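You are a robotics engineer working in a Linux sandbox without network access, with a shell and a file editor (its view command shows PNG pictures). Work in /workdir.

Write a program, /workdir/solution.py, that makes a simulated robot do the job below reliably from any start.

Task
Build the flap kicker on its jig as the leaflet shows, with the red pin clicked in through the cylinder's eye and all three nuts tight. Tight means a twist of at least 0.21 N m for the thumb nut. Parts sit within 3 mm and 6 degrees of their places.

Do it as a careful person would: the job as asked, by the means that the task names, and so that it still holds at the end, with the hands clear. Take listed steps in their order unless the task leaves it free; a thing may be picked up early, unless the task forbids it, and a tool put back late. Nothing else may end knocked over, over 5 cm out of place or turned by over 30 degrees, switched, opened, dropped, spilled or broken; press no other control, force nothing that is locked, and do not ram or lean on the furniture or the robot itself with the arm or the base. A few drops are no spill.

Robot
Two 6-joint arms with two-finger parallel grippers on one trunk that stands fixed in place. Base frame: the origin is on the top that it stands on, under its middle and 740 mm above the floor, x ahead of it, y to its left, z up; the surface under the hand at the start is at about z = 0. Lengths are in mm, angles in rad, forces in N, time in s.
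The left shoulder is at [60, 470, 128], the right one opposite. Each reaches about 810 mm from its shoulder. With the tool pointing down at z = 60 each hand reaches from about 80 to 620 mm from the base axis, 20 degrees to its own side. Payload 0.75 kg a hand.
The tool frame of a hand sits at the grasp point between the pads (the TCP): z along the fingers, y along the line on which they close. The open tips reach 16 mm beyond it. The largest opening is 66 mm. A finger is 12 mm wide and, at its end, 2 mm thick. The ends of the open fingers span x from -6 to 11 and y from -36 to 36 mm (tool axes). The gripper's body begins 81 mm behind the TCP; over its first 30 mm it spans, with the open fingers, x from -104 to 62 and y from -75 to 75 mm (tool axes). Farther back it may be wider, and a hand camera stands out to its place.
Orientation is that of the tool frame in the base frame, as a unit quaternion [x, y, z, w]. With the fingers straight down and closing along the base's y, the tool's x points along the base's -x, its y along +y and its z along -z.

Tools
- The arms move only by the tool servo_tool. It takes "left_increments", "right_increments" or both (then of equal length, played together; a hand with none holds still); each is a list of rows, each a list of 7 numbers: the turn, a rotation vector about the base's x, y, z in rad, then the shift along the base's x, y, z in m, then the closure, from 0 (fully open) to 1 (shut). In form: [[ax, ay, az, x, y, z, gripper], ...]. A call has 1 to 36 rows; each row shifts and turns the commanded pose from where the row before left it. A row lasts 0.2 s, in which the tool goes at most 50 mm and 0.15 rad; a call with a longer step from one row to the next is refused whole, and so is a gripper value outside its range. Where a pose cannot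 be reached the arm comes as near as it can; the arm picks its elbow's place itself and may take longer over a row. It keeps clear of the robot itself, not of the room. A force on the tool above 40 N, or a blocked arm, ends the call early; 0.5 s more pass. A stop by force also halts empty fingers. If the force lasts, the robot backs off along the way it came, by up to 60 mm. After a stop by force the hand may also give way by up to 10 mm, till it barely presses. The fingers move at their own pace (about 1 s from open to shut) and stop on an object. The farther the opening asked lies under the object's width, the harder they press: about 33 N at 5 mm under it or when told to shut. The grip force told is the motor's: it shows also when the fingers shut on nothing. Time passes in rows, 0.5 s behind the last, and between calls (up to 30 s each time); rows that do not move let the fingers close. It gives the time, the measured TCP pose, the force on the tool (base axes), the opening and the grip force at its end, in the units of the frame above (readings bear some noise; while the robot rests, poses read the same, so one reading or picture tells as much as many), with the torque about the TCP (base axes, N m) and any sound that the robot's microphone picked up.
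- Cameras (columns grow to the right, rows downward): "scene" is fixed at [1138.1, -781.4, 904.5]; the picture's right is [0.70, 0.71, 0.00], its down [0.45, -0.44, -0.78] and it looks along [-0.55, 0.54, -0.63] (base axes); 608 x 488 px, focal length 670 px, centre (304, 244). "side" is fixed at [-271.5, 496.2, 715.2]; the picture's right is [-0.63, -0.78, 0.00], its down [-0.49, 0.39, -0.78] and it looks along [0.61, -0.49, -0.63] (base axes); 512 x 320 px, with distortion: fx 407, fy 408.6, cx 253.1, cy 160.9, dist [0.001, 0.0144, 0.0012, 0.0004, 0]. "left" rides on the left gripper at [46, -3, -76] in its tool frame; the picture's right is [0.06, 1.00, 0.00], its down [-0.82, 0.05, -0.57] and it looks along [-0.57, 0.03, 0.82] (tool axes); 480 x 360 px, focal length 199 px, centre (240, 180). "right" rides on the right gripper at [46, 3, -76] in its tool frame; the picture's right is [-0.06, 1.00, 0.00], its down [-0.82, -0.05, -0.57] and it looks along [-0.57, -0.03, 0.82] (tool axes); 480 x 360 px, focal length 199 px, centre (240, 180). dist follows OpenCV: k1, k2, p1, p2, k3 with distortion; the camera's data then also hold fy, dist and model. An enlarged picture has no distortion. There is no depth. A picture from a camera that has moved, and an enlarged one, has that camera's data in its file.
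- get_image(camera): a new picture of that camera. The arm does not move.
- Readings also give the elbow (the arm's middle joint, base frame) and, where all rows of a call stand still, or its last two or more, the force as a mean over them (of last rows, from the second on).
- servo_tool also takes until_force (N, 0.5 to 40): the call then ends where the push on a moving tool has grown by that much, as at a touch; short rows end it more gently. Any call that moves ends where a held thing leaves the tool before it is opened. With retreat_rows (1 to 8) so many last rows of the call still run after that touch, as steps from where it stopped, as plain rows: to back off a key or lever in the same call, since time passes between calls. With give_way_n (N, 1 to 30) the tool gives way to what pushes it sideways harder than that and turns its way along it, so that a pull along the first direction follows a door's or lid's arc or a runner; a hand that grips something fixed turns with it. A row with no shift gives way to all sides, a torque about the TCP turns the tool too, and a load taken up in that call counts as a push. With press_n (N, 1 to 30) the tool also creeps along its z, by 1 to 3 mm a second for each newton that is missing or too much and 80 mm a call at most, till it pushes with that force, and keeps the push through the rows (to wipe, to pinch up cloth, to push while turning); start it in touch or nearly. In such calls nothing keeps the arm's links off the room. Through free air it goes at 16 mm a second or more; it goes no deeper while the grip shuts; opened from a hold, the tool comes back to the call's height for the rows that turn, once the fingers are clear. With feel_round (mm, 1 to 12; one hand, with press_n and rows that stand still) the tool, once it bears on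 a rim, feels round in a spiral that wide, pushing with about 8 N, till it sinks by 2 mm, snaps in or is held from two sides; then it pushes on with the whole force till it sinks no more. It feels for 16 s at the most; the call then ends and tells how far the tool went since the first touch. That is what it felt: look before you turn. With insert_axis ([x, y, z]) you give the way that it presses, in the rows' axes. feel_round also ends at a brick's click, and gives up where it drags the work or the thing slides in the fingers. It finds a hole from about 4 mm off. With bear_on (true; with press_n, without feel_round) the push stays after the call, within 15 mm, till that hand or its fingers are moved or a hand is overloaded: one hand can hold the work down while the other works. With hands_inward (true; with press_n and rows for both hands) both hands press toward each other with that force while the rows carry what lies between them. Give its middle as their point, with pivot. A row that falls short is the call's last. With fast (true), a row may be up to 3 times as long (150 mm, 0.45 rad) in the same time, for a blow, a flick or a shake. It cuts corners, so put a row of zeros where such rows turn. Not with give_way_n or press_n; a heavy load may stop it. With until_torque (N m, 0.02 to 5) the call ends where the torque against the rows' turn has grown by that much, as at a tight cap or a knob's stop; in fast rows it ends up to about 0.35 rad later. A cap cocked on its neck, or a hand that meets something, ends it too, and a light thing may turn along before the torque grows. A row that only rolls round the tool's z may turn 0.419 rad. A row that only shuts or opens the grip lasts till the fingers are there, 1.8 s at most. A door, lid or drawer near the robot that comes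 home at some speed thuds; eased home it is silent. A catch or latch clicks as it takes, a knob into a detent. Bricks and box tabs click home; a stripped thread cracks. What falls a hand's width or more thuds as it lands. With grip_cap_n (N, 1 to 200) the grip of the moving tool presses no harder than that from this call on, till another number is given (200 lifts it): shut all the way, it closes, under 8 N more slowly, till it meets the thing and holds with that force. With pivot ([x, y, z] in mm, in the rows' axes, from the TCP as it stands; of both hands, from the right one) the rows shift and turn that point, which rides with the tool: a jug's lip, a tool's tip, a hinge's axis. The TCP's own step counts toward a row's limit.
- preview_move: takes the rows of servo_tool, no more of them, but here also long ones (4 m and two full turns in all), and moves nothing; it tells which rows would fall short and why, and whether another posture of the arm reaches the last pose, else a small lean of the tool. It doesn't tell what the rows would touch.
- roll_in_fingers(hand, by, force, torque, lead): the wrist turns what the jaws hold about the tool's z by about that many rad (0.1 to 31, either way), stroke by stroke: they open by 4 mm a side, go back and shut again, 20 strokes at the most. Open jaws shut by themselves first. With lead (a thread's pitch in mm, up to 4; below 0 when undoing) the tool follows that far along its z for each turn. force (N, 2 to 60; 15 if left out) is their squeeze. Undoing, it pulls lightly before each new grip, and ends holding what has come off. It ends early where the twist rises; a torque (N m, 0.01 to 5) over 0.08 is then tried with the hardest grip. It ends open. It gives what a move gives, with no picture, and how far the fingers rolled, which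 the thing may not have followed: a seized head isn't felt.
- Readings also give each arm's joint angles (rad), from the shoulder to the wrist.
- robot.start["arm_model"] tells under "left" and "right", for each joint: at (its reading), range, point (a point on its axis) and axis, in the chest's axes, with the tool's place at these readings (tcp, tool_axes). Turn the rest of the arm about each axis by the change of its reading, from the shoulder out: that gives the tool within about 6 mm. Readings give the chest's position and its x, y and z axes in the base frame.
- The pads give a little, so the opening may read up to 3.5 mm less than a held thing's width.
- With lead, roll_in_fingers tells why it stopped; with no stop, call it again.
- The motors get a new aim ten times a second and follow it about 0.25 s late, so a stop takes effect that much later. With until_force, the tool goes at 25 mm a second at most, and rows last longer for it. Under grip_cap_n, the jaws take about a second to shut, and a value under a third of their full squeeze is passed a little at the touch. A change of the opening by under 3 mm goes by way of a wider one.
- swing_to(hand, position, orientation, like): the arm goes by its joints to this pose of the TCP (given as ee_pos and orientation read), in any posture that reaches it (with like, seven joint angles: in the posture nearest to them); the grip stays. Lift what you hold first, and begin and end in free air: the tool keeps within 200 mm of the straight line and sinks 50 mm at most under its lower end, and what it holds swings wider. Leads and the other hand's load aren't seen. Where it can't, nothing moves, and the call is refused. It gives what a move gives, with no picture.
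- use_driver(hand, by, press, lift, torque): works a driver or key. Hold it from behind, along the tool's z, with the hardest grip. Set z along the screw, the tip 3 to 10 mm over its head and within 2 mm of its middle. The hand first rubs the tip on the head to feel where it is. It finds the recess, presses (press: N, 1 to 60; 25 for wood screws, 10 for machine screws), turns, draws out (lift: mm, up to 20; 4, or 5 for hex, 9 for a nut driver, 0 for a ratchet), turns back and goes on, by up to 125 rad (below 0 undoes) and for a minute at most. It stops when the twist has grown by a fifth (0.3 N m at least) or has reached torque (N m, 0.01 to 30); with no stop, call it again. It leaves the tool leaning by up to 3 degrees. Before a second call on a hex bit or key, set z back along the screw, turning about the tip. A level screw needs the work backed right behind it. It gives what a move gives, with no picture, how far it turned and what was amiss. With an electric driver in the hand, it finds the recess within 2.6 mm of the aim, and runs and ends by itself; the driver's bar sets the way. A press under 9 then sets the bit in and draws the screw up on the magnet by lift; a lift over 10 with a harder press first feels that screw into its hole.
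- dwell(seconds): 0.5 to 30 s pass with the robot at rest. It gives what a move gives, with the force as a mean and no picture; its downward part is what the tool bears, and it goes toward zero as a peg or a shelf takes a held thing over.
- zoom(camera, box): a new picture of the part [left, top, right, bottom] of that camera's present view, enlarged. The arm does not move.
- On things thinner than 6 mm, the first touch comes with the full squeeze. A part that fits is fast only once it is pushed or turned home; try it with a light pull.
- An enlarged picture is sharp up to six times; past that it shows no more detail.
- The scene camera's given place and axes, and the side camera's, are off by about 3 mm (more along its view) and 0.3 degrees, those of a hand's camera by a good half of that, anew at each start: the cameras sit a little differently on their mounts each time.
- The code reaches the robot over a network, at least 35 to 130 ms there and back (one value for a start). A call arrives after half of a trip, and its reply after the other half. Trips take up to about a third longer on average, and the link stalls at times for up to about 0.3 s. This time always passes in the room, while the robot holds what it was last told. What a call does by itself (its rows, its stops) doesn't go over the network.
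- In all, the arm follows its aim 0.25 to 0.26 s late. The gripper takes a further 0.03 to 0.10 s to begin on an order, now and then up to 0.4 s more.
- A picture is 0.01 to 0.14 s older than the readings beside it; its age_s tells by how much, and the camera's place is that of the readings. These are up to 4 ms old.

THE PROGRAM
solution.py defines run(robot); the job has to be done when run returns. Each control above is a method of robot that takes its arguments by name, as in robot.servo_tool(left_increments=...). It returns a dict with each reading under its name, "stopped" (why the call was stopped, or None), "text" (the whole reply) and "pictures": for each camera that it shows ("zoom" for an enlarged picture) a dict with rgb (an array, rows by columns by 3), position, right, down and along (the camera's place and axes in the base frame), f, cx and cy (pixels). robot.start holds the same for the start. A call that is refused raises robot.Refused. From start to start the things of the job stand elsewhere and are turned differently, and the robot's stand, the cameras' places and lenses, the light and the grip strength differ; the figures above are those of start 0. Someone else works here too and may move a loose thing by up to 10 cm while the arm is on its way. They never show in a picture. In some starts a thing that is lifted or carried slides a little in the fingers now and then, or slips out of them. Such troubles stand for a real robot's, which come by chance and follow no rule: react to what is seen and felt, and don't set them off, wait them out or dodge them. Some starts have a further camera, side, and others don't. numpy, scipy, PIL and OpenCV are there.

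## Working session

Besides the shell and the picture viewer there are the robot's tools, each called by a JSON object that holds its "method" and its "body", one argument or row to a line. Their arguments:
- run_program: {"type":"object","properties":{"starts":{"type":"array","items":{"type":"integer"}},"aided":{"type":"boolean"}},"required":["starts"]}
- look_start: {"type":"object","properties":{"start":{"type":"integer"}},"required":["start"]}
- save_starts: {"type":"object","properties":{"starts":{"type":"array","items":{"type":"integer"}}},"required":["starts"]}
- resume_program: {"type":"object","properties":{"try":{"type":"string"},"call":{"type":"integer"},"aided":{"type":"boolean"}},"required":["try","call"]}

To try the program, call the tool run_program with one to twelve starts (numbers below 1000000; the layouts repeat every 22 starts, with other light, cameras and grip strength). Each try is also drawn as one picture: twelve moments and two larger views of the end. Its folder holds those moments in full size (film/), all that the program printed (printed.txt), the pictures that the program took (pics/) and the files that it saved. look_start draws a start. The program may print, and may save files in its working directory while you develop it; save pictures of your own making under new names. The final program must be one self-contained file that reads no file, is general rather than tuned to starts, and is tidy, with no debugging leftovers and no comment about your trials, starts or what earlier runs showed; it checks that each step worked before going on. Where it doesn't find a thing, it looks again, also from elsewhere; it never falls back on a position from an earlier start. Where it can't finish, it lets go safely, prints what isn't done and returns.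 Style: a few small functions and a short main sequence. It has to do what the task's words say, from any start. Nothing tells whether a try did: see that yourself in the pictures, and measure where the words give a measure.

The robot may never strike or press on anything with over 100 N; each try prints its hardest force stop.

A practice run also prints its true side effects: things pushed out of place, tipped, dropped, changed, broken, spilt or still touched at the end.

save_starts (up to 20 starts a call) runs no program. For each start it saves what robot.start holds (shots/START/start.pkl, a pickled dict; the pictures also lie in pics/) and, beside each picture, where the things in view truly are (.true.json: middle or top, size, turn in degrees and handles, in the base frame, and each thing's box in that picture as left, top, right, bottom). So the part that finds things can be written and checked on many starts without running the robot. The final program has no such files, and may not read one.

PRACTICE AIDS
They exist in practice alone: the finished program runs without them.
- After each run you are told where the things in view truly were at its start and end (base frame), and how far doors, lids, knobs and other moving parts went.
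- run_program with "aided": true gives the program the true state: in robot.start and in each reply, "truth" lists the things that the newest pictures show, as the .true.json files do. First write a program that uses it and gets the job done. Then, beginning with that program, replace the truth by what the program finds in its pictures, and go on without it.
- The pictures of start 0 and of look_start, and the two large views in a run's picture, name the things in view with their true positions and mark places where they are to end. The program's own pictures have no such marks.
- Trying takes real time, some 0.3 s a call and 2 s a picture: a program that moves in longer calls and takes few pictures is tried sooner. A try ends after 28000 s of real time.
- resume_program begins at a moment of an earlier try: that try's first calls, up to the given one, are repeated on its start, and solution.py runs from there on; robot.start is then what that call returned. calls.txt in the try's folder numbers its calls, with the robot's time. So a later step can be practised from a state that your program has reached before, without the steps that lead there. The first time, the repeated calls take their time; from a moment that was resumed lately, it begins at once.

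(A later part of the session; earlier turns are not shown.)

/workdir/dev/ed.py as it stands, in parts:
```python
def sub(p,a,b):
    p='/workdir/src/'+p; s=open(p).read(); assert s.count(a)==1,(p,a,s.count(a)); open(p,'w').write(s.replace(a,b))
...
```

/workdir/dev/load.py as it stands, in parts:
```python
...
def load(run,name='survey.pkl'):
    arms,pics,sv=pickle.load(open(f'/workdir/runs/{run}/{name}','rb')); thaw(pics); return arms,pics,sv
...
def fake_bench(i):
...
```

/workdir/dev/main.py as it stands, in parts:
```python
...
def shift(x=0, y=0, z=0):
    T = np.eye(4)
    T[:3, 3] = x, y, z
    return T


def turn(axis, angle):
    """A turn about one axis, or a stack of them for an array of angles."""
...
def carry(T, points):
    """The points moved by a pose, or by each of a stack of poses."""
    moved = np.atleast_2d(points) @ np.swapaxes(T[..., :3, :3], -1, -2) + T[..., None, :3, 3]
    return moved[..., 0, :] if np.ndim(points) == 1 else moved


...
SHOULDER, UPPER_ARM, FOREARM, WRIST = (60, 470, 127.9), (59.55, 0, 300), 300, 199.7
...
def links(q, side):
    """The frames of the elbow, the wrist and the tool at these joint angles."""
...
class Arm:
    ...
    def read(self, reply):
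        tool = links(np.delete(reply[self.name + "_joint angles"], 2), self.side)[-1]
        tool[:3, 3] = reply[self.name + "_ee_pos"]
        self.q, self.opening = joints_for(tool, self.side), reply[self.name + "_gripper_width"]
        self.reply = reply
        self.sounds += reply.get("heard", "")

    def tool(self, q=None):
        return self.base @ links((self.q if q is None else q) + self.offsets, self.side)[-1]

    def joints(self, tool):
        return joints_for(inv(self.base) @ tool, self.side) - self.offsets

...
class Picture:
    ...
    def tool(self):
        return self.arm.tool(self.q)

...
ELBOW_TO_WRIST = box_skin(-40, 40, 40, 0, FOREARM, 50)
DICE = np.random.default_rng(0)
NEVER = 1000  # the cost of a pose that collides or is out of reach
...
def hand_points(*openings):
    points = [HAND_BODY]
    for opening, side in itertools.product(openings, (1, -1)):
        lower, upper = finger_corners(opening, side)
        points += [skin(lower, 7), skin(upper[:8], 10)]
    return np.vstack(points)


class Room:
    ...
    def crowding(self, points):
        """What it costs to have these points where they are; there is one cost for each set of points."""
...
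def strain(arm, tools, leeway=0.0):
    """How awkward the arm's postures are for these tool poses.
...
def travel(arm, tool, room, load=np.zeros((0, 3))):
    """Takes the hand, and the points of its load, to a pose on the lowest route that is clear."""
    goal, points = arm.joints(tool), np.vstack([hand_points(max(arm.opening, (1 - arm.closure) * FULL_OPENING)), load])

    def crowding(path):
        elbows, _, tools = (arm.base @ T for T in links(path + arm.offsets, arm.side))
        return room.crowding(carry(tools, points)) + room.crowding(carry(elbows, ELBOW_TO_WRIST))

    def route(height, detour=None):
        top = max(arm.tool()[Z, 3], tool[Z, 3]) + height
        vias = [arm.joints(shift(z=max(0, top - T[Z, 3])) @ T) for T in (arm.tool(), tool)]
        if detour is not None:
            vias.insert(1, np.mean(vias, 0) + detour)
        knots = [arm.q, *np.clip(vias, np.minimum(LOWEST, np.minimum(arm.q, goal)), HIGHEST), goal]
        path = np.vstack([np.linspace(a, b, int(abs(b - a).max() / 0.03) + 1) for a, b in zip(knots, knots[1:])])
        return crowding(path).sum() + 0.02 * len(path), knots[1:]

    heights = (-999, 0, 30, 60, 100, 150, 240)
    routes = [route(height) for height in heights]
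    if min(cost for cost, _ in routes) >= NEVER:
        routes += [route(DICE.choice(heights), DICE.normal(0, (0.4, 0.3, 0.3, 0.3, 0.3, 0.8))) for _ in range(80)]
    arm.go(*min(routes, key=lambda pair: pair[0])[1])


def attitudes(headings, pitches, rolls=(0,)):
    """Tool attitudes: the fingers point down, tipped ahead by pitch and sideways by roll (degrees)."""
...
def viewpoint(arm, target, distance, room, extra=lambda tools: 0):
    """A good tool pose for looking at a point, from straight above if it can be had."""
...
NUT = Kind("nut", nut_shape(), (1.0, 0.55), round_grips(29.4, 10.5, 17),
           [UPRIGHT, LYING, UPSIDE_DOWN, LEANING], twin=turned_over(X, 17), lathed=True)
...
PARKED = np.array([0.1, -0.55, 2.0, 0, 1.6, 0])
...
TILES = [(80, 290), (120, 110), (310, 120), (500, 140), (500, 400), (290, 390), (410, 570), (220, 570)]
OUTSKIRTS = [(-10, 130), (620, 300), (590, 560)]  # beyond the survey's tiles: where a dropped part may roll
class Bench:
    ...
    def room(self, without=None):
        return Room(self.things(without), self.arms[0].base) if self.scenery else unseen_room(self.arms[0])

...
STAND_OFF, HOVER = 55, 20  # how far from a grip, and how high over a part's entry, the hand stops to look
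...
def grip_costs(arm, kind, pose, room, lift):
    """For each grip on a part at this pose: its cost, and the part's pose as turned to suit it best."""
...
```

```bash
cd /workdir; cat dev/load.py dev/t_mast3.py dev/t_rear.py dev/build.sh; cat src/75_grips.py; head -40 dev/t_plan.py; ls runs | tail -20
```

```text
import sys; sys.path.insert(0,'/workdir/dev')
from harness import *
import main
from main import *
from mont import mont
from truth import truth
def thaw(pics):
    for p in pics:
        if p.tone is None: p.rgb=p.rgb.astype(np.float32); p.tone=16*np.sqrt(p.rgb)
def load(run,name='survey.pkl'):
    arms,pics,sv=pickle.load(open(f'/workdir/runs/{run}/{name}','rb')); thaw(pics); return arms,pics,sv
def draw(p,items,k=1,blockers=None):
    im=cv2.resize(np.clip(p.rgb,0,255).astype(np.uint8),None,fx=k,fy=k,interpolation=cv2.INTER_CUBIC)
    for n,(shape,T) in enumerate(items):
        e=shape.seen_from(carry(inv(T),p.place[:3,3])); P=carry(T,e[:,:3]); P=P[p.shows(P,[(p.gripper,p.tool)] if blockers is None else blockers)]
        for u in p.project(P)[0]: cv2.circle(im,(int((u[0]*k-.5)*16),int((u[1]*k-.5)*16)),10,[(255,0,0),(0,255,0),(255,255,0),(255,0,255)][n%4],-1,cv2.LINE_AA,4)
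    return im
def mosaic(v,z):
    sums=np.zeros(v.xy.shape[:2]+(6,),np.float32)
    for p,f in v.pictures: v.merge(p,f,z,sums)
    m=sums/(sums[...,5:]+1e-4)
    return np.clip(m[::-1,::-1,2:5]*140,0,255).astype(np.uint8),np.clip(np.hypot(m[::-1,::-1,0],m[::-1,::-1,1])*255,0,255).astype(np.uint8)
def replay(run,hand):
    """list of (k, aims(n+1,6), q_before, q_after, reply)"""
    side=1 if hand=='left' else -1
    L=pickle.load(open(f'/workdir/runs/{run}/calls.pkl','rb')); cmd=None; out=[]; q=None
    for k,(n,kw,r,t) in enumerate(L):
        q0=q
        if hand+'_joint angles' in r:
            T=links(np.delete(r[hand+'_joint angles'],2),side)[-1]; T[:3,3]=r[hand+'_ee_pos']; q=joints_for(T,side)
        if n=='swing_to' and kw['hand']==hand:
            cmd=shift(*kw['position']); cmd[:3,:3]=Rotation.from_quat(kw['orientation']).as_matrix()
        if n=='servo_tool' and hand+'_increments' in kw and cmd is not None:
            A=[joints_for(cmd,side)]
            for row in kw[hand+'_increments']:
                cmd[:3,:3]=Rotation.from_rotvec(row[:3]).as_matrix()@cmd[:3,:3]; cmd[:3,3]+=np.array(row[3:6])*1000; A.append(joints_for(cmd,side))
            out.append((k,np.array(A),q0,q,r))
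    return out
def jig0(i):
    i%=22
    return np.array((255,-50) if i in(0,2,4,7,8,9,13,14,15,17,21) else (255,50) if i in (3,6,10,11,12,19) else (205,-100) if i in (1,5,16) else (255,-150))
NAMES={'cheek plate':'top plate','air cylinder':'cylinder','pivot bush':'bush','flap finger':'flap finger','lock pin':'pin','nose roller':'roller','thumb nut':'nut','spacer sleeve':'sleeve'}
def true_pose(t,i):
    c=np.array(t['centre'],float); c[:2]-=jig0(i); n=t['name']; T=shift(c[0],c[1],0)@turn(Z,t['yaw']*DEGREE)
    if n=='cheek plate': return T@turn(Z,np.pi/2)@shift(-27,0,18)
    if n=='air cylinder': return T@shift(-76.25)
    if n=='flap finger': return T@shift(0,28.4)
    if n=='lock pin': return T@turn(Z,PINYAW)@shift(15)@PIN.rests[0]
    if n=='leaflet': return T@turn(Z,np.pi/2)@shift(-96)
    return T
PINYAW=-np.pi/2
class FakeArm(Arm):
    def __init__(s,name,i):
        s.name,s.side=name,1 if name=='left' else -1; s.base=shift(*-jig0(i)); s.offsets=np.zeros(6); s.q=PARKED.copy(); s.parked=True; s.shunned=[]; s.opening=66; s.closure=0
        s.mount=shift(46,-3*s.side,-76); s.mount[:3,:3]=Rotation.from_matrix(np.transpose([[0.06*s.side,1,0],[-.82,.05*s.side,-.57],[-.57,.03*s.side,.82]])).as_matrix()
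def fake_bench(i):
    b=Bench.__new__(Bench); b.arms=[FakeArm('right',i),FakeArm('left',i)]; b.parts=leaflet_steps(); b.scenery=[]
    for t in truth(i):
        T=true_pose(t,i)
        if t['name']=='leaflet': b.scenery.append((leaflet_shape(),T))
        elif t['name']=='pin block': b.scenery.append((block_shape(),T))
        elif t['name'] in NAMES:
            p=next(p for p in b.parts if p.kind.name==NAMES[t['name']] and p.pose is None); p.pose=T
            if p.kind is PLATE: b.scenery.append((REST,T))
    return b
class Still:
    """stand-in arm + picture from a saved look"""
    def __init__(s,l): s.l=l; s.q=l['q']; s.opening=l['opening']; s.name=l['arm']; s.mount=inv(l['tool'])@l['place']
    def tool(s,q=None): return s.l['tool']
    def picture(s):
        l=s.l; return Picture(s,dict(f=l['f'],cx=l['centre'][0],cy=l['centre'][1],rgb=l['rgb']))
def looks(*runs):
    for r in runs:
        for l in pickle.load(open(f'/workdir/runs/{r}/looks.pkl','rb')): l['run']=r; yield l
def vec(T): v=to_vector(T); return f'rot {(v[:3]/DEGREE).round(1)} xyz {v[3:].round(1)}'.replace('  ',' ')
class NoBench:
    def things(s,p=None): return [(JIG,shift())]
def survey_of(run):
    """bench (calibrated arms, nothing known) and the survey pictures of a run"""
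    import spy,glob,json
    from PIL import Image
    d=f'/workdir/runs/{run}'; b=spy.restore(None,d+'/ck0.pkl'); n=pickle.load(open(d+'/ck0.pkl','rb'))['n']
    C=pickle.load(open(d+'/calls.pkl','rb'))[:n]; files=sorted(glob.glob(d+'/pics/*_zoom.png'),key=lambda f:int(f.split('/')[-1].split('_')[0])); k=0; shots={'right':[],'left':[]}
    for name,kw,r,t in C:
        if name=='zoom':
            arm=b.arms[kw['camera']=='left']; j=json.load(open(files[k][:-3]+'json')); j['rgb']=np.array(Image.open(files[k]))[...,:3]; k+=1
            arm.read(last[arm.name]); shots[arm.name].append(Picture(arm,j))
        elif name in('servo_tool','swing_to'):
            last=locals().get('last',{}); last[kw['hand'] if 'hand' in kw else 'left' if 'left_increments' in kw else 'right']=r
    m=len(TILES) if int(run[:3])>32 else 5
    b.scenery=[]
    for p in b.parts: p.pose=None
    return b,shots['right'][-m:]+shots['left'][-m:]
exec(open('/workdir/dev/load.py').read())
import json
stops,ok=pickle.load(open('/tmp/mast.pkl','rb'))
obs={'042_start87':[(135,235),(10,80)],'041_start73':[(102,250),(10,115)],'041_start80':[(145,237),(15,135)],'041_start152':[(380,285),(520,220)],'041_start81':[(380,250),(515,60)],'042_start88':[(460,247),(525,185)]}
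rays=[]
for f,ps in obs.items():
    j=json.load(open(f'runs/{f}/pics/000_scene.json')); C=camera_place(j); h,w=cv2.imread(f'runs/{f}/pics/000_scene.png').shape[:2]
    for u,v in ps: rays.append((C[:3,3],C[:3,:3]@np.r_[(np.array([u*w/530,v*h/425])-(j['cx'],j['cy']))/j['f'],1]))
def res(x):
    a=np.array([x[0],x[1],0]); u=np.array([x[2],x[3],1]); return [(o-a)@np.cross(u,d)/norm(np.cross(u,d)) for o,d in rays]
r=least_squares(res,[0,0,-.3,0]); print(r.x.round(3),np.round(r.fun))
a=np.array([r.x[0],0,0]); u=np.array([r.x[2],0,1]); u/=norm(u)
seen=[]
for s in stops:
    if all(abs(s[0]-v[0]).max()>0.06 or s[1]!=v[1] for v in seen): seen.append(s)
H=hand_points(66); nh=len(H)
def gaps(items):
    out=[]
    for q,sd,_,w in items:
        e,_,T=links(q,sd); P=np.vstack([carry(T,H),carry(e,ELBOW_TO_WRIST)]); d=norm(np.cross(P-a,u),axis=-1); k=d.argmin()
        out.append((d[k],*(H[k] if k<nh else (0,0,-999)),P[k,2]))
    return np.array(out)
g=gaps(seen); print(g.round()[np.argsort(g[:,0])].astype(int).tolist())
g2=gaps([o for o in ok if o[2].startswith('040')]); print(np.sort(g2[:,0])[[0,1,3,10,30,100]].round())
g3=gaps([o for o in ok if o[2].startswith('043')]); print(np.sort(g3[:,0])[[0,1,3,10,30,100]].round())
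exec(open('/workdir/dev/load.py').read())
def tilt(T): return np.arccos(np.clip(-T[2,2],-1,1))*57.3
i=int(sys.argv[1]); b=fake_bench(i)
for p in b.parts[:8]: p.pose=p.home; p.fitted=True
base=b.arms[0].base; room=b.room()
for x,y in [(-10,130),(620,300),(590,560)]:
    for sd in (1,-1):
        arm=b.arms[sd>0]; place=carry(base,(x,y*sd,0))
        for d in (392,210):
            try:
                T=viewpoint(arm,place,d,room); s=T[:3,:3]@SIGHT_LINE; print((x,y*sd),d,'slant %.0f'%(np.arccos(-s[2])*57.3),arm.joints(T).round(2),'cost %.1f'%rate(arm,T[None],room,hand_points(66))[0])
            except Trouble as t: print((x,y*sd),d,t)
p=b.parts[8]
for xy in [(-91,28),(-90,100),(-80,-200),(-70,0),(-30,70),(680,450),(650,-560)]:
  for r,yaw in ((1,19),(1,100),(0,0)):
    p.pose=base@shift(*xy)@turn(Z,yaw*DEGREE)@NUT.rests[r]; s=f'{xy} rest{r} '; ok='LOOP'; t0=time.time()
    try:
        arm,grip,pose,place,final=choose_move(b,p); ok='ok'
        s+=f" {arm.name[0].upper()}w{grip.width:.0f} {tilt(pose@grip.tool):.0f}>{tilt(place@grip.tool):.0f} final {final} q {arm.joints(pose@grip.tool).round(2)}"
    except Trouble: ok='FAIL'
    print(ok,s,round(time.time()-t0),'s',flush=True)
#!/bin/bash
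cd /workdir; cat src/*.py > dev/main.py
# ---------------------------------------------------------------- choosing grips

STAND_OFF, HOVER = 55, 20  # how far from a grip, and how high over a part's entry, the hand stops to look
RELAY_COST = 7
Move = namedtuple("Move", "arm grip pose place final")  # a part goes from pose to place: its goal, or a relay


def grip_costs(arm, kind, pose, room, lift):
    """For each grip on a part at this pose: its cost, and the part's pose as turned to suit it best."""
    poses = pose @ kind.symmetries
    tools, widths, openings, costs = (np.array(column) for column in zip(*kind.grips))
    tools = poses[:, None] @ tools
    tilt = np.arccos(np.clip(-tools[..., Z, Z], -1, 1)) / DEGREE
    some = (tilt < 66) & (abs(tools[..., Z, Y]) < 0.67)
    some[some] = strain(arm, shift(z=lift) @ tools[some]) + strain(arm, tools[some] @ shift(z=-STAND_OFF)) < NEVER
    slant = 1 + tools[..., Z, :3] @ SIGHT_LINE
    cost = costs / 2 + (tilt / 28) ** 2 + 20 * tools[..., Z, Y] ** 2 + 5 * slant ** 2 + 10 * NEVER * ~some
    for width, opening in set(zip(widths, openings)):
        these = some & (widths == width) & (openings == opening)
        cost[these] += rate(arm, tools[these], room, hand_points(width, opening))
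    return cost.min(0), poses[cost.argmin(0)]


def relay_places(bench, part, rest, room):
    """Free places on the table where a part may be set down in this rest, to be taken anew."""
    kind, base = part.kind, bench.arms[0].base
    spots = carry(base, at_height(np.mgrid[100:500:20, -300:301:20].reshape(2, -1).T, 0))
    far = np.max([norm(spots - carry(base, np.multiply(SHOULDER, (1, side, 0))), axis=1) for side in (1, -1)], 0)
    spots = spots[np.argsort(far + 0.1 * norm(spots - part.goal[:3, 3], axis=1))]
    spots = np.array([shift(x, y) for x, y, _ in [carry(part.pose, kind.middle), *spots]])
    places, yaws = [], range(0, 360, 45) if len(kind.yaws(rest)) > 1 else [0]
    for yaw in yaws:
        poses = spots @ turn(Z, yaw * DEGREE) @ rest
        poses = poses[room.crowding(carry(poses, kind.skin) + (0, 0, 2)) < 0.5]
        for _ in range(4 if len(yaws) > 1 else 12):
            if len(poses):
                places.append(poses[0])
                poses = poses[norm(poses[:, :2, 3] - poses[0, :2, 3], axis=1) > 45]
    return places


def choose_move(bench, part):
    """The cheapest way to bring a part to its goal, or nearer to that."""
    kind, room, options = part.kind, bench.room(without=part), []
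    takes = [grip_costs(arm, kind, part.pose, room, 40) for arm in bench.arms]
    fits = [grip_costs(arm, kind, part.goal, room, part.entry + HOVER) for arm in bench.arms]

    def consider(puts, extra, final):
        for arm, (take, poses), (put, places) in zip(bench.arms, takes, puts):
            best = np.argmin(take + put)
            cost = take[best] + put[best] + extra + 0.5 * arm.parked
            options.append((cost, Move(arm, kind.grips[best], poses[best], places[best], final)))

    consider(fits, 0, True)
    for rank, rest in enumerate(kind.stages):
        if min(cost for cost, _ in options) < RELAY_COST + 2 + 40 * rank:
            break
        for place in relay_places(bench, part, rest, room):
            there = [grip_costs(arm, kind, place, room, 40) for arm in bench.arms]
            stays = norm(carry(place - part.pose, kind.middle)[:2]) < 30
            onward = min(50 + 20 * stays, *((again[0] + fit[0]).min() for again, fit in zip(there, fits)))
            consider(there, RELAY_COST + onward + 10 * rank, False)
    cost, move = min(options, key=lambda option: option[0])
    if cost >= NEVER:
        raise Trouble(f"no hand can bring the {kind.name} to its place")
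    return move


exec(open('/workdir/dev/load.py').read())
def tilt(T): return np.arccos(np.clip(-T[2,2],-1,1))*57.3
for i in map(int,sys.argv[1:]):
    b=fake_bench(i); s=f'{i}: '; t0=time.time()
    for p in b.parts:
        s+=p.kind.name.split()[-1][:3]+' '
        for k in range(4):
            try: arm,grip,pose,place,final=choose_move(b,p)
            except Trouble as e: s+='FAIL '; p.pose=p.goal; break
            room=b.room(p); H=hand_points(grip.opening); w=grip.width; s+="*"*(grip.cost>=4); grip=grip.tool; c=rate(arm,np.array([pose@grip,place@grip]),room,H); s+=f"w{w:.0f}" if p.kind is FINGER else ""
            s+=f'{arm.name[0].upper()}{tilt(pose@grip):.0f}'+(f'>{tilt(place@grip):.0f}' if abs(tilt(place@grip)-tilt(pose@grip))>1 else '')+f'({c[0]:.0f},{c[1]:.0f})'
            for a in b.arms: a.parked=a is not arm
            p.pose=place
            if final: break
        s+=' '
    print(s,round(time.time()-t0),'s',flush=True)
042_start83
042_start85
042_start87
042_start88
042_start89
042_start90
042_start91
042_start92
042_start93
042_start94
042_start95
042_start96
043_start87
043_start89
043_start91
043_start96
044_start87
044_start89
044_start90
044_start96
```

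```bash
cd /workdir; cp -r src dev/old/src_pre045; cat > /tmp/ed1.py <<'EOF'
exec(open('/workdir/dev/ed.py').read())
sub('50_plan.py','''    """Takes the hand, and the points of its load, to a pose on the lowest route that is clear."""
''','''    """Takes the hand, and the points of its load, to a pose on the lowest route that is clear.

    Where there is none, the arm is drawn in toward its shoulder on the way, or makes some other detour.
    """
''')
sub('50_plan.py','''    def route(height, detour=None):
        top = max(arm.tool()[Z, 3], tool[Z, 3]) + height
        vias = [arm.joints(shift(z=max(0, top - T[Z, 3])) @ T) for T in (arm.tool(), tool)]
''','''    def via(T, top, draw):
        inward = (carry(arm.base, np.multiply(SHOULDER, (1, arm.side, 1))) - T[:3, 3])[:2]
        return arm.joints(shift(*draw * inward, max(0, top - T[Z, 3])) @ T)

    def route(height, draw=0.0, detour=None):
        vias = [via(T, max(arm.tool()[Z, 3], tool[Z, 3]) + height, draw) for T in (arm.tool(), tool)]
''')
sub('50_plan.py','''    routes = [route(height) for height in heights]
    if min(cost for cost, _ in routes) >= NEVER:
        routes += [route(DICE.choice(heights), DICE.normal(0, (0.4, 0.3, 0.3, 0.3, 0.3, 0.8))) for _ in range(80)]
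''','''    routes = [route(height) for height in heights]
    if min(cost for cost, _ in routes) >= NEVER:
        routes += [route(height, draw) for height in heights for draw in (0.15, 0.3, 0.45)]
    if min(cost for cost, _ in routes) >= NEVER:
        routes += [route(DICE.choice(heights), DICE.choice((0, 0.3)), DICE.normal(0, (0.4, 0.3, 0.3, 0.3, 0.3, 0.8)))
                   for _ in range(120)]
''')
EOF
cat dev/ed.py; python3 /tmp/ed1.py; cp dev/main.py /tmp/main_old.py; dev/build.sh; diff /tmp/main_old.py dev/main.py
cat > dev/t_route.py <<'EOF'
exec(open('/workdir/dev/load.py').read())
import importlib.util
sp=importlib.util.spec_from_file_location('old','/tmp/main_old.py'); old=importlib.util.module_from_spec(sp); sp.loader.exec_module(old)
i=int(sys.argv[1]); b=fake_bench(i); rng=np.random.default_rng(i)
for p in b.parts[:8]: p.pose=p.home; p.fitted=True
base=b.arms[0].base; room=b.room(); H=hand_points(66)
def check(arm,knots):
    knots=[arm.q,*knots]; path=np.vstack([np.linspace(a,c,int(abs(c-a).max()/0.03)+1) for a,c in zip(knots,knots[1:])])
    e,_,T=(arm.base@T for T in links(path,arm.side)); c=room.crowding(carry(T,H))+room.crowding(carry(e,ELBOW_TO_WRIST))
    return int((c>=NEVER).sum()),len(path),round(float(strain(arm,T,0.1).max()),1)
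for arm in b.arms:
    sd=arm.side; rear=[]; front=[PARKED]
    for x,y in TILES+OUTSKIRTS[1:]:
        arm.q=PARKED; front.append(arm.joints(viewpoint(arm,carry(base,(x,y*sd,0)),392,room)))
    for xy,d in [((-10,130),392),((-88,28),210),((-60,90),210),((-80,150),210),((-40,60),392),((-70,0),210)]:
        try: rear.append(arm.joints(viewpoint(arm,carry(base,(xy[0],xy[1]*sd,0)),d,room)))
        except Trouble: print('no view',xy)
    for xy in [(-88,28),(-60,90),(-80,150),(-85,0),(-70,70)]:
        for r in (0,1):
            pose=base@shift(xy[0],xy[1]*sd)@turn(Z,rng.uniform(0,6))@NUT.rests[r]
            c,poses=grip_costs(arm,NUT,pose,room,40); k=c.argmin()
            if c[k]<NEVER: rear.append(arm.joints(poses[k]@NUT.grips[k].tool@shift(z=-STAND_OFF)))
    bad={'old':0,'new':0}; n=0; tt={'old':0,'new':0}
    for qa in rear:
        for qb in [front[k] for k in rng.permutation(len(front))[:2]]+[rear[rng.integers(len(rear))]]:
            a,c=(qa,qb) if rng.random()<.5 else (qb,qa); arm.q=a; out={}
            for nm,f in (('old',old.travel),('new',travel)):
                arm.go=lambda *v: out.__setitem__(nm,check(arm,v)); t0=time.time(); f(arm,arm.tool(c),room); tt[nm]+=time.time()-t0; bad[nm]+=out[nm][0]>0
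            n+=1
            if out['old'][0] or out['new'][0] or out['new'][2]>20: print(arm.name,a.round(1),c.round(1),out,flush=True)
    print(arm.name,n,bad,tt)
EOF
timeout 550 python3 dev/t_route.py 87
```

```text
def sub(p,a,b):
    p='/workdir/src/'+p; s=open(p).read(); assert s.count(a)==1,(p,a,s.count(a)); open(p,'w').write(s.replace(a,b))
def cut(p,a,b,new):
    p='/workdir/src/'+p; s=open(p).read(); i=s.index(a); j=s.index(b,i) if b else len(s); open(p,'w').write(s[:i]+new+s[j:])
839c839,842
<     """Takes the hand, and the points of its load, to a pose on the lowest route that is clear."""
---
>     """Takes the hand, and the points of its load, to a pose on the lowest route that is clear.
> 
>     Where there is none, the arm is drawn in toward its shoulder on the way, or makes some other detour.
>     """
846,848c849,854
<     def route(height, detour=None):
<         top = max(arm.tool()[Z, 3], tool[Z, 3]) + height
<         vias = [arm.joints(shift(z=max(0, top - T[Z, 3])) @ T) for T in (arm.tool(), tool)]
---
>     def via(T, top, draw):
>         inward = (carry(arm.base, np.multiply(SHOULDER, (1, arm.side, 1))) - T[:3, 3])[:2]
>         return arm.joints(shift(*draw * inward, max(0, top - T[Z, 3])) @ T)
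> 
>     def route(height, draw=0.0, detour=None):
>         vias = [via(T, max(arm.tool()[Z, 3], tool[Z, 3]) + height, draw) for T in (arm.tool(), tool)]
858c864,867
<         routes += [route(DICE.choice(heights), DICE.normal(0, (0.4, 0.3, 0.3, 0.3, 0.3, 0.8))) for _ in range(80)]
---
>         routes += [route(height, draw) for height in heights for draw in (0.15, 0.3, 0.45)]
>     if min(cost for cost, _ in routes) >= NEVER:
>         routes += [route(DICE.choice(heights), DICE.choice((0, 0.3)), DICE.normal(0, (0.4, 0.3, 0.3, 0.3, 0.3, 0.8)))
>                    for _ in range(120)]
right [ 2.1  0.5  1.3 -0.3  1.5 -1.2] [-0.4  0.2  1.2  0.4  1.6  0.9] {'old': (21, 161, 2.6), 'new': (0, 150, 0.5)}
right [ 2.1  0.5  1.3 -0.3  1.5 -1.2] [ 0.8 -0.   1.4  0.1  1.7  0.6] {'old': (15, 74, 1.2), 'new': (0, 102, 0.5)}
right [ 2.1  0.4  1.5 -0.3  1.5 -1. ] [-0.4  0.2  1.2  0.4  1.6  0.9] {'old': (13, 89, 1.0), 'new': (0, 140, 0.7)}
right [ 2.1  0.5  1.2 -0.4  1.5 -1.8] [0.  0.  1.3 0.1 1.7 0.6] {'old': (14, 81, 0.6), 'new': (0, 127, 0.7)}
right [ 2.1  0.5  1.2 -0.4  1.5 -1.8] [ 0.1 -0.6  2.   0.   1.6  0. ] {'old': (15, 69, 0.6), 'new': (0, 115, 0.7)}
right [ 2.   0.5  1.4 -0.3  1.3 -1.3] [ 0.1 -0.6  2.   0.   1.6  0. ] {'old': (13, 83, 0.4), 'new': (0, 109, 0.4)}
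right [0.4 0.2 1.1 0.3 1.6 1. ] [ 2.1  0.3  1.9 -0.6  0.9 -2.3] {'old': (14, 120, 1.0), 'new': (0, 135, 1.2)}
right [-0.4  0.2  1.2  0.4  1.6  0.9] [ 2.1  0.3  1.9 -0.6  0.9 -2.3] {'old': (11, 114, 1.0), 'new': (0, 133, 1.2)}
right [ 2.1  0.5  1.4 -0.4  1.6 -0.7] [-0.3 -0.1  1.4  0.   1.8 -0. ] {'old': (15, 83, 0.3), 'new': (0, 127, 0.4)}
right [ 0.3 -0.5  1.8 -0.   1.9  0.1] [ 2.1  0.5  1.4 -0.4  1.6 -0.7] {'old': (14, 62, 0.3), 'new': (0, 100, 0.5)}
right [ 2.   0.1  2.   0.   1.1 -0.1] [0.  0.  1.3 0.1 1.7 0.6] {'old': (7, 70, 0.2), 'new': (0, 94, 0.1)}
right [-0.4  0.2  1.2  0.4  1.6  0.9] [ 2.   0.1  2.   0.   1.1 -0.1] {'old': (8, 83, 0.2), 'new': (0, 115, 0.2)}
right [ 2.   0.   2.  -0.1  1.   0.9] [-0.3 -0.1  1.4  0.   1.8 -0. ] {'old': (1, 80, 0.2), 'new': (0, 91, 0.2)}
right [ 0.8 -0.   1.4  0.1  1.7  0.6] [ 2.1  0.8  0.9 -0.3  1.7 -0.9] {'old': (13, 53, 1.0), 'new': (0, 105, 0.6)}
right [-0.3 -0.1  1.4  0.   1.8 -0. ] [ 2.1  0.8  0.9 -0.3  1.7 -0.9] {'old': (12, 81, 1.1), 'new': (0, 138, 0.6)}
right [ 2.1  0.8  0.9 -0.4  1.7 -0.9] [ 0.8 -0.   1.4  0.1  1.7  0.6] {'old': (11, 72, 1.8), 'new': (0, 104, 0.5)}
right [ 1.1 -0.   1.4  0.3  1.8  0.7] [ 2.1  0.8  0.9 -0.4  1.7 -0.9] {'old': (12, 100, 0.7), 'new': (0, 98, 0.5)}
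right [ 2.1  0.3  1.7 -0.3  1.1 -1.4] [ 0.4  0.3  1.1 -0.2  1.5 -0.9] {'old': (13, 57, 0.4), 'new': (0, 92, 0.4)}
right [ 2.1  0.3  1.7 -0.3  1.1 -1.4] [ 0.8 -0.   1.4  0.1  1.7  0.6] {'old': (6, 76, 0.4), 'new': (0, 92, 0.4)}
right [-0.4  0.2  1.2  0.4  1.6  0.9] [ 2.1  0.2  1.9 -0.4  0.9  0.5] {'old': (8, 88, 0.4), 'new': (0, 123, 0.4)}
right [ 0.3 -0.5  1.8 -0.   1.9  0.1] [ 2.1  0.2  1.9 -0.4  0.9  0.5] {'old': (7, 71, 0.3), 'new': (0, 83, 0.4)}
right 48 {'old': 21, 'new': 0} {'old': 24.064783096313477, 'new': 7.771333694458008}
left [0.  0.  1.3 0.1 1.7 0.6] [ 2.1  0.5  1.3 -0.3  1.5 -1.2] {'old': (16, 81, 0.4), 'new': (0, 126, 0.5)}
left [-0.4  0.2  1.2  0.4  1.6  0.9] [ 2.1  0.5  1.3 -0.3  1.5 -1.2] {'old': (25, 136, 2.6), 'new': (0, 150, 0.5)}
left [ 0.9 -0.6  1.9  0.2  2.   0.4] [ 2.1  0.4  1.5 -0.3  1.5 -1. ] {'old': (2, 80, 0.4), 'new': (0, 71, 0.7)}
left [ 2.1  0.4  1.5 -0.3  1.5 -1. ] [-0.3 -0.1  1.4  0.   1.8 -0. ] {'old': (12, 83, 5.8), 'new': (0, 111, 0.4)}
left [ 2.1  0.5  1.2 -0.4  1.5 -1.8] [1.6 0.1 1.2 0.3 1.8 0.9] {'old': (12, 90, 1.2), 'new': (0, 131, 0.7)}
left [ 2.1  0.5  1.2 -0.4  1.5 -1.8] [0.  0.  1.3 0.1 1.7 0.6] {'old': (16, 81, 0.6), 'new': (0, 127, 0.7)}
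left [ 0.3 -0.5  1.8 -0.   1.9  0.1] [ 2.1  0.5  1.2 -0.4  1.5 -1.8] {'old': (21, 139, 3.6), 'new': (0, 106, 0.7)}
left [ 2.   0.2  1.8 -0.2  1.1 -1.4] [ 0.4  0.3  1.1 -0.2  1.5 -0.9] {'old': (12, 55, 0.3), 'new': (0, 89, 0.4)}
left [ 2.   0.2  1.8 -0.2  1.1 -1.4] [0.  0.  1.3 0.1 1.7 0.6] {'old': (8, 117, 1.2), 'new': (0, 98, 0.4)}
left [ 2.   0.1  2.  -0.   1.1  0.1] [-0.5 -0.4  1.7 -0.1  2.  -0.5] {'old': (1, 98, 0.4), 'new': (0, 93, 0.5)}
left [0.4 0.2 1.1 0.3 1.6 1. ] [ 2.   0.1  2.  -0.   1.1  0.1] {'old': (8, 59, 0.4), 'new': (0, 88, 0.3)}
left [ 2.   0.1  2.  -0.   1.1  0.1] [1.6 0.1 1.2 0.3 1.8 0.9] {'old': (8, 48, 0.9), 'new': (0, 54, 0.3)}
left [ 2.   0.7  1.1 -0.3  1.5 -1.1] [0.4 0.2 1.1 0.3 1.6 1. ] {'old': (13, 113, 0.4), 'new': (0, 124, 0.4)}
left [ 0.3 -0.5  1.8 -0.   1.9  0.1] [ 2.   0.7  1.1 -0.3  1.5 -1.1] {'old': (12, 70, 1.8), 'new': (0, 106, 0.5)}
left [ 2.1  0.5  1.4 -0.6  1.3 -1.3] [ 0.1 -0.6  2.   0.   1.6  0. ] {'old': (17, 79, 0.6), 'new': (0, 102, 0.7)}
left [ 0.8 -0.   1.4  0.1  1.7  0.6] [ 2.1  0.5  1.4 -0.6  1.3 -1.3] {'old': (14, 112, 0.7), 'new': (0, 101, 0.9)}
left [ 0.3 -0.5  1.8 -0.   1.9  0.1] [ 2.1  0.3  1.8 -0.3  1.1 -1.6] {'old': (1, 66, 0.5), 'new': (0, 83, 0.5)}
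left 48 {'old': 17, 'new': 0} {'old': 21.480795860290527, 'new': 6.578250408172607}
```

```bash
cd /workdir; awk 'length>120' dev/main.py | wc -l; cp dev/lab3.py solution.py
```

```text
0
```

{"method": "run_program", "body": {
  "starts": [87,89,90,96],
  "aided": true
}}

```text
start 87: the program ran to its end; ended at 669 s after 576 calls; force stops 0; side effects: none; picture: runs/045_start87/film.png
truly, at the start (base frame, mm): spacer sleeve middle [118.0, -109.0, 13.0], turned 73.0 degrees; spacer sleeve middle [259.0, -453.0, 13.0], turned 65.0 degrees; pivot bush middle [331.0, -353.0, 20.0], turned -12.0 degrees; flap finger middle [535.0, -409.0, 13.0], turned -13.0 degrees; nose roller middle [370.0, -505.0, 12.0], turned -94.0 degrees; air cylinder middle [452.0, -113.0, 18.0], turned -93.0 degrees; cheek plate middle [327.0, 190.0, 22.0], turned 2.0 degrees; lock pin middle [113.0, 74.0, 7.0], turned 108.0 degrees; thumb nut middle [462.0, 91.0, 9.0], turned 14.0 degrees; thumb nut middle [53.0, 322.0, 9.0], turned 92.0 degrees; thumb nut middle [335.0, 319.0, 9.0], turned -165.0 degrees; plywood rest middle [326.0, 193.0, 9.0], turned -88.0 degrees; pin block middle [250.0, 335.0, 17.0], turned -90.0 degrees; leaflet middle [666.0, -13.0, 133.0], turned -93.0 degrees
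truly, at the end (base frame, mm): spacer sleeve middle [118.0, -109.0, 13.0], turned 73.0 degrees; spacer sleeve middle [259.0, -453.0, 13.0], turned 65.0 degrees; pivot bush middle [331.0, -353.0, 20.0], turned -12.0 degrees; flap finger middle [535.0, -409.0, 13.0], turned -13.0 degrees; nose roller middle [370.0, -505.0, 12.0], turned -94.0 degrees; air cylinder middle [452.0, -113.0, 18.0], turned -93.0 degrees; cheek plate middle [327.0, 190.0, 22.0], turned 2.0 degrees; lock pin middle [113.0, 74.0, 7.0], turned 108.0 degrees; thumb nut middle [287.0, 26.0, 80.0], turned 149.0 degrees; thumb nut middle [53.0, 322.0, 9.0], turned 92.0 degrees; thumb nut middle [265.0, -78.0, 80.0], turned -147.0 degrees; plywood rest middle [326.0, 193.0, 9.0], turned -88.0 degrees; leaflet middle [666.0, -13.0, 133.0], turned -93.0 degrees; pin block middle [250.0, 335.0, 17.0], turned -90.0 degrees
place (-88, -10) 0 cost 2.7 left
  fitted True tries 2 t 60
place (-70, 70) 1 cost 8.3 left
  fitted True tries 2 t 416
calls 576 t 669.3

start 89: the program ran to its end; ended at 325 s after 215 calls; force stops 0; side effects: none; picture: runs/045_start89/film.png
truly, at the start (base frame, mm): spacer sleeve middle [237.0, -519.0, 13.0], turned -155.0 degrees; spacer sleeve middle [277.0, -392.0, 13.0], turned -18.0 degrees; pivot bush middle [101.0, -145.0, 20.0], turned -73.0 degrees; flap finger middle [416.0, -138.0, 13.0], turned -3.0 degrees; nose roller middle [162.0, -242.0, 12.0], turned -23.0 degrees; air cylinder middle [379.0, -374.0, 18.0], turned 67.0 degrees; cheek plate middle [307.0, 147.0, 22.0], turned -13.0 degrees; lock pin middle [419.0, 314.0, 7.0], turned 158.0 degrees; thumb nut middle [527.0, 226.0, 9.0], turned -133.0 degrees; thumb nut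 middle [123.0, -14.0, 9.0], turned 49.0 degrees; thumb nut middle [9.0, 292.0, 9.0], turned 20.0 degrees; plywood rest middle [307.0, 150.0, 9.0], turned -103.0 degrees; leaflet middle [604.0, -31.0, 133.0], turned -88.0 degrees; pin block middle [200.0, 285.0, 17.0], turned -90.0 degrees
truly, at the end (base frame, mm): spacer sleeve middle [237.0, -519.0, 13.0], turned -155.0 degrees; spacer sleeve middle [277.0, -392.0, 13.0], turned -18.0 degrees; pivot bush middle [101.0, -145.0, 20.0], turned -73.0 degrees; flap finger middle [416.0, -138.0, 13.0], turned -3.0 degrees; nose roller middle [162.0, -242.0, 12.0], turned -23.0 degrees; air cylinder middle [379.0, -374.0, 18.0], turned 67.0 degrees; cheek plate middle [307.0, 147.0, 22.0], turned -13.0 degrees; lock pin middle [419.0, 314.0, 7.0], turned 158.0 degrees; thumb nut middle [237.0, -24.0, 80.0], turned -33.0 degrees; thumb nut middle [215.0, -128.0, 80.0], turned 84.0 degrees; thumb nut middle [9.0, 292.0, 9.0], turned 20.0 degrees; plywood rest middle [307.0, 150.0, 9.0], turned -103.0 degrees; leaflet middle [604.0, -31.0, 133.0], turned -88.0 degrees; pin block middle [200.0, 285.0, 17.0], turned -90.0 degrees
place (-85, -40) 1 cost 10.0 left
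  fitted True tries 2 t 85
place (-80, 150) 0 cost 0.9 left
  fitted True tries 2 t 60
calls 215 t 324.9

start 90: the program ran to its end; ended at 489 s after 425 calls; force stops 0; side effects: none; picture: runs/045_start90/film.png
truly, at the start (base frame, mm): spacer sleeve middle [382.0, -291.0, 13.0], turned 121.0 degrees; spacer sleeve middle [196.0, -478.0, 13.0], turned -4.0 degrees; pivot bush middle [450.0, -157.0, 20.0], turned 83.0 degrees; flap finger middle [194.0, -257.0, 13.0], turned -8.0 degrees; nose roller middle [210.0, -104.0, 12.0], turned 32.0 degrees; air cylinder middle [367.0, -416.0, 18.0], turned -111.0 degrees; cheek plate middle [276.0, 221.0, 22.0], turned 2.0 degrees; lock pin middle [310.0, 414.0, 7.0], turned 3.0 degrees; thumb nut middle [85.0, 70.0, 9.0], turned 142.0 degrees; thumb nut middle [497.0, 384.0, 9.0], turned -30.0 degrees; thumb nut middle [524.0, 295.0, 9.0], turned -15.0 degrees; plywood rest middle [276.0, 224.0, 9.0], turned -88.0 degrees; pin block middle [250.0, 335.0, 17.0], turned -90.0 degrees; leaflet middle [629.0, 7.0, 133.0], turned -87.0 degrees
truly, at the end (base frame, mm): spacer sleeve middle [382.0, -291.0, 13.0], turned 121.0 degrees; spacer sleeve middle [196.0, -478.0, 13.0], turned -4.0 degrees; pivot bush middle [450.0, -157.0, 20.0], turned 83.0 degrees; flap finger middle [194.0, -257.0, 13.0], turned -8.0 degrees; nose roller middle [210.0, -104.0, 12.0], turned 32.0 degrees; air cylinder middle [367.0, -416.0, 18.0], turned -111.0 degrees; cheek plate middle [276.0, 221.0, 22.0], turned 2.0 degrees; lock pin middle [310.0, 414.0, 7.0], turned 3.0 degrees; thumb nut middle [287.0, 26.0, 80.0], turned 96.0 degrees; thumb nut middle [497.0, 384.0, 9.0], turned -30.0 degrees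; thumb nut middle [265.0, -78.0, 80.0], turned -87.0 degrees; plywood rest middle [276.0, 224.0, 9.0], turned -88.0 degrees; leaflet middle [629.0, 7.0, 133.0], turned -87.0 degrees; pin block middle [250.0, 335.0, 17.0], turned -90.0 degrees
place (-88, 70) 0 cost 1.6 left
  fitted True tries 2 t 42
place (-60, -90) 1 cost 9.3 left
setup the left arm was stopped: out of reach
  fitted True tries 2 t 240
calls 425 t 488.6

start 96: the program ran to its end; ended at 620 s after 592 calls; force stops 0; side effects: none; picture: runs/045_start96/film.png
truly, at the start (base frame, mm): spacer sleeve middle [448.0, -152.0, 13.0], turned -164.0 degrees; spacer sleeve middle [372.0, -276.0, 13.0], turned -113.0 degrees; pivot bush middle [272.0, -431.0, 20.0], turned 23.0 degrees; flap finger middle [458.0, -338.0, 13.0], turned -102.0 degrees; nose roller middle [71.0, -320.0, 12.0], turned -155.0 degrees; air cylinder middle [190.0, -119.0, 18.0], turned 111.0 degrees; cheek plate middle [239.0, 170.0, 22.0], turned 18.0 degrees; lock pin middle [496.0, 90.0, 7.0], turned -146.0 degrees; thumb nut middle [466.0, 271.0, 9.0], turned -170.0 degrees; thumb nut middle [149.0, 343.0, 9.0], turned -109.0 degrees; thumb nut middle [619.0, 254.0, 9.0], turned -95.0 degrees; plywood rest middle [238.0, 173.0, 9.0], turned -72.0 degrees; pin block middle [250.0, 335.0, 17.0], turned -90.0 degrees; leaflet middle [670.0, -95.0, 133.0], turned -88.0 degrees
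truly, at the end (base frame, mm): spacer sleeve middle [448.0, -152.0, 13.0], turned -164.0 degrees; spacer sleeve middle [372.0, -276.0, 13.0], turned -113.0 degrees; pivot bush middle [272.0, -431.0, 20.0], turned 23.0 degrees; flap finger middle [458.0, -338.0, 13.0], turned -102.0 degrees; nose roller middle [71.0, -320.0, 12.0], turned -155.0 degrees; air cylinder middle [190.0, -119.0, 18.0], turned 111.0 degrees; cheek plate middle [239.0, 170.0, 22.0], turned 18.0 degrees; lock pin middle [496.0, 90.0, 7.0], turned -146.0 degrees; thumb nut middle [287.0, 26.0, 80.0], turned 164.0 degrees; thumb nut middle [265.0, -78.0, 80.0], turned -167.0 degrees; thumb nut middle [619.0, 254.0, 9.0], turned -95.0 degrees; pin block middle [250.0, 335.0, 17.0], turned -90.0 degrees; plywood rest middle [238.0, 173.0, 9.0], turned -72.0 degrees; leaflet middle [670.0, -95.0, 133.0], turned -88.0 degrees
place (-88, 28) 1 cost 8.4 left
  fitted True tries 2 t 347
place (-80, -150) 1 cost 34.7 left
  fitted True tries 2 t 90
calls 592 t 619.5
```

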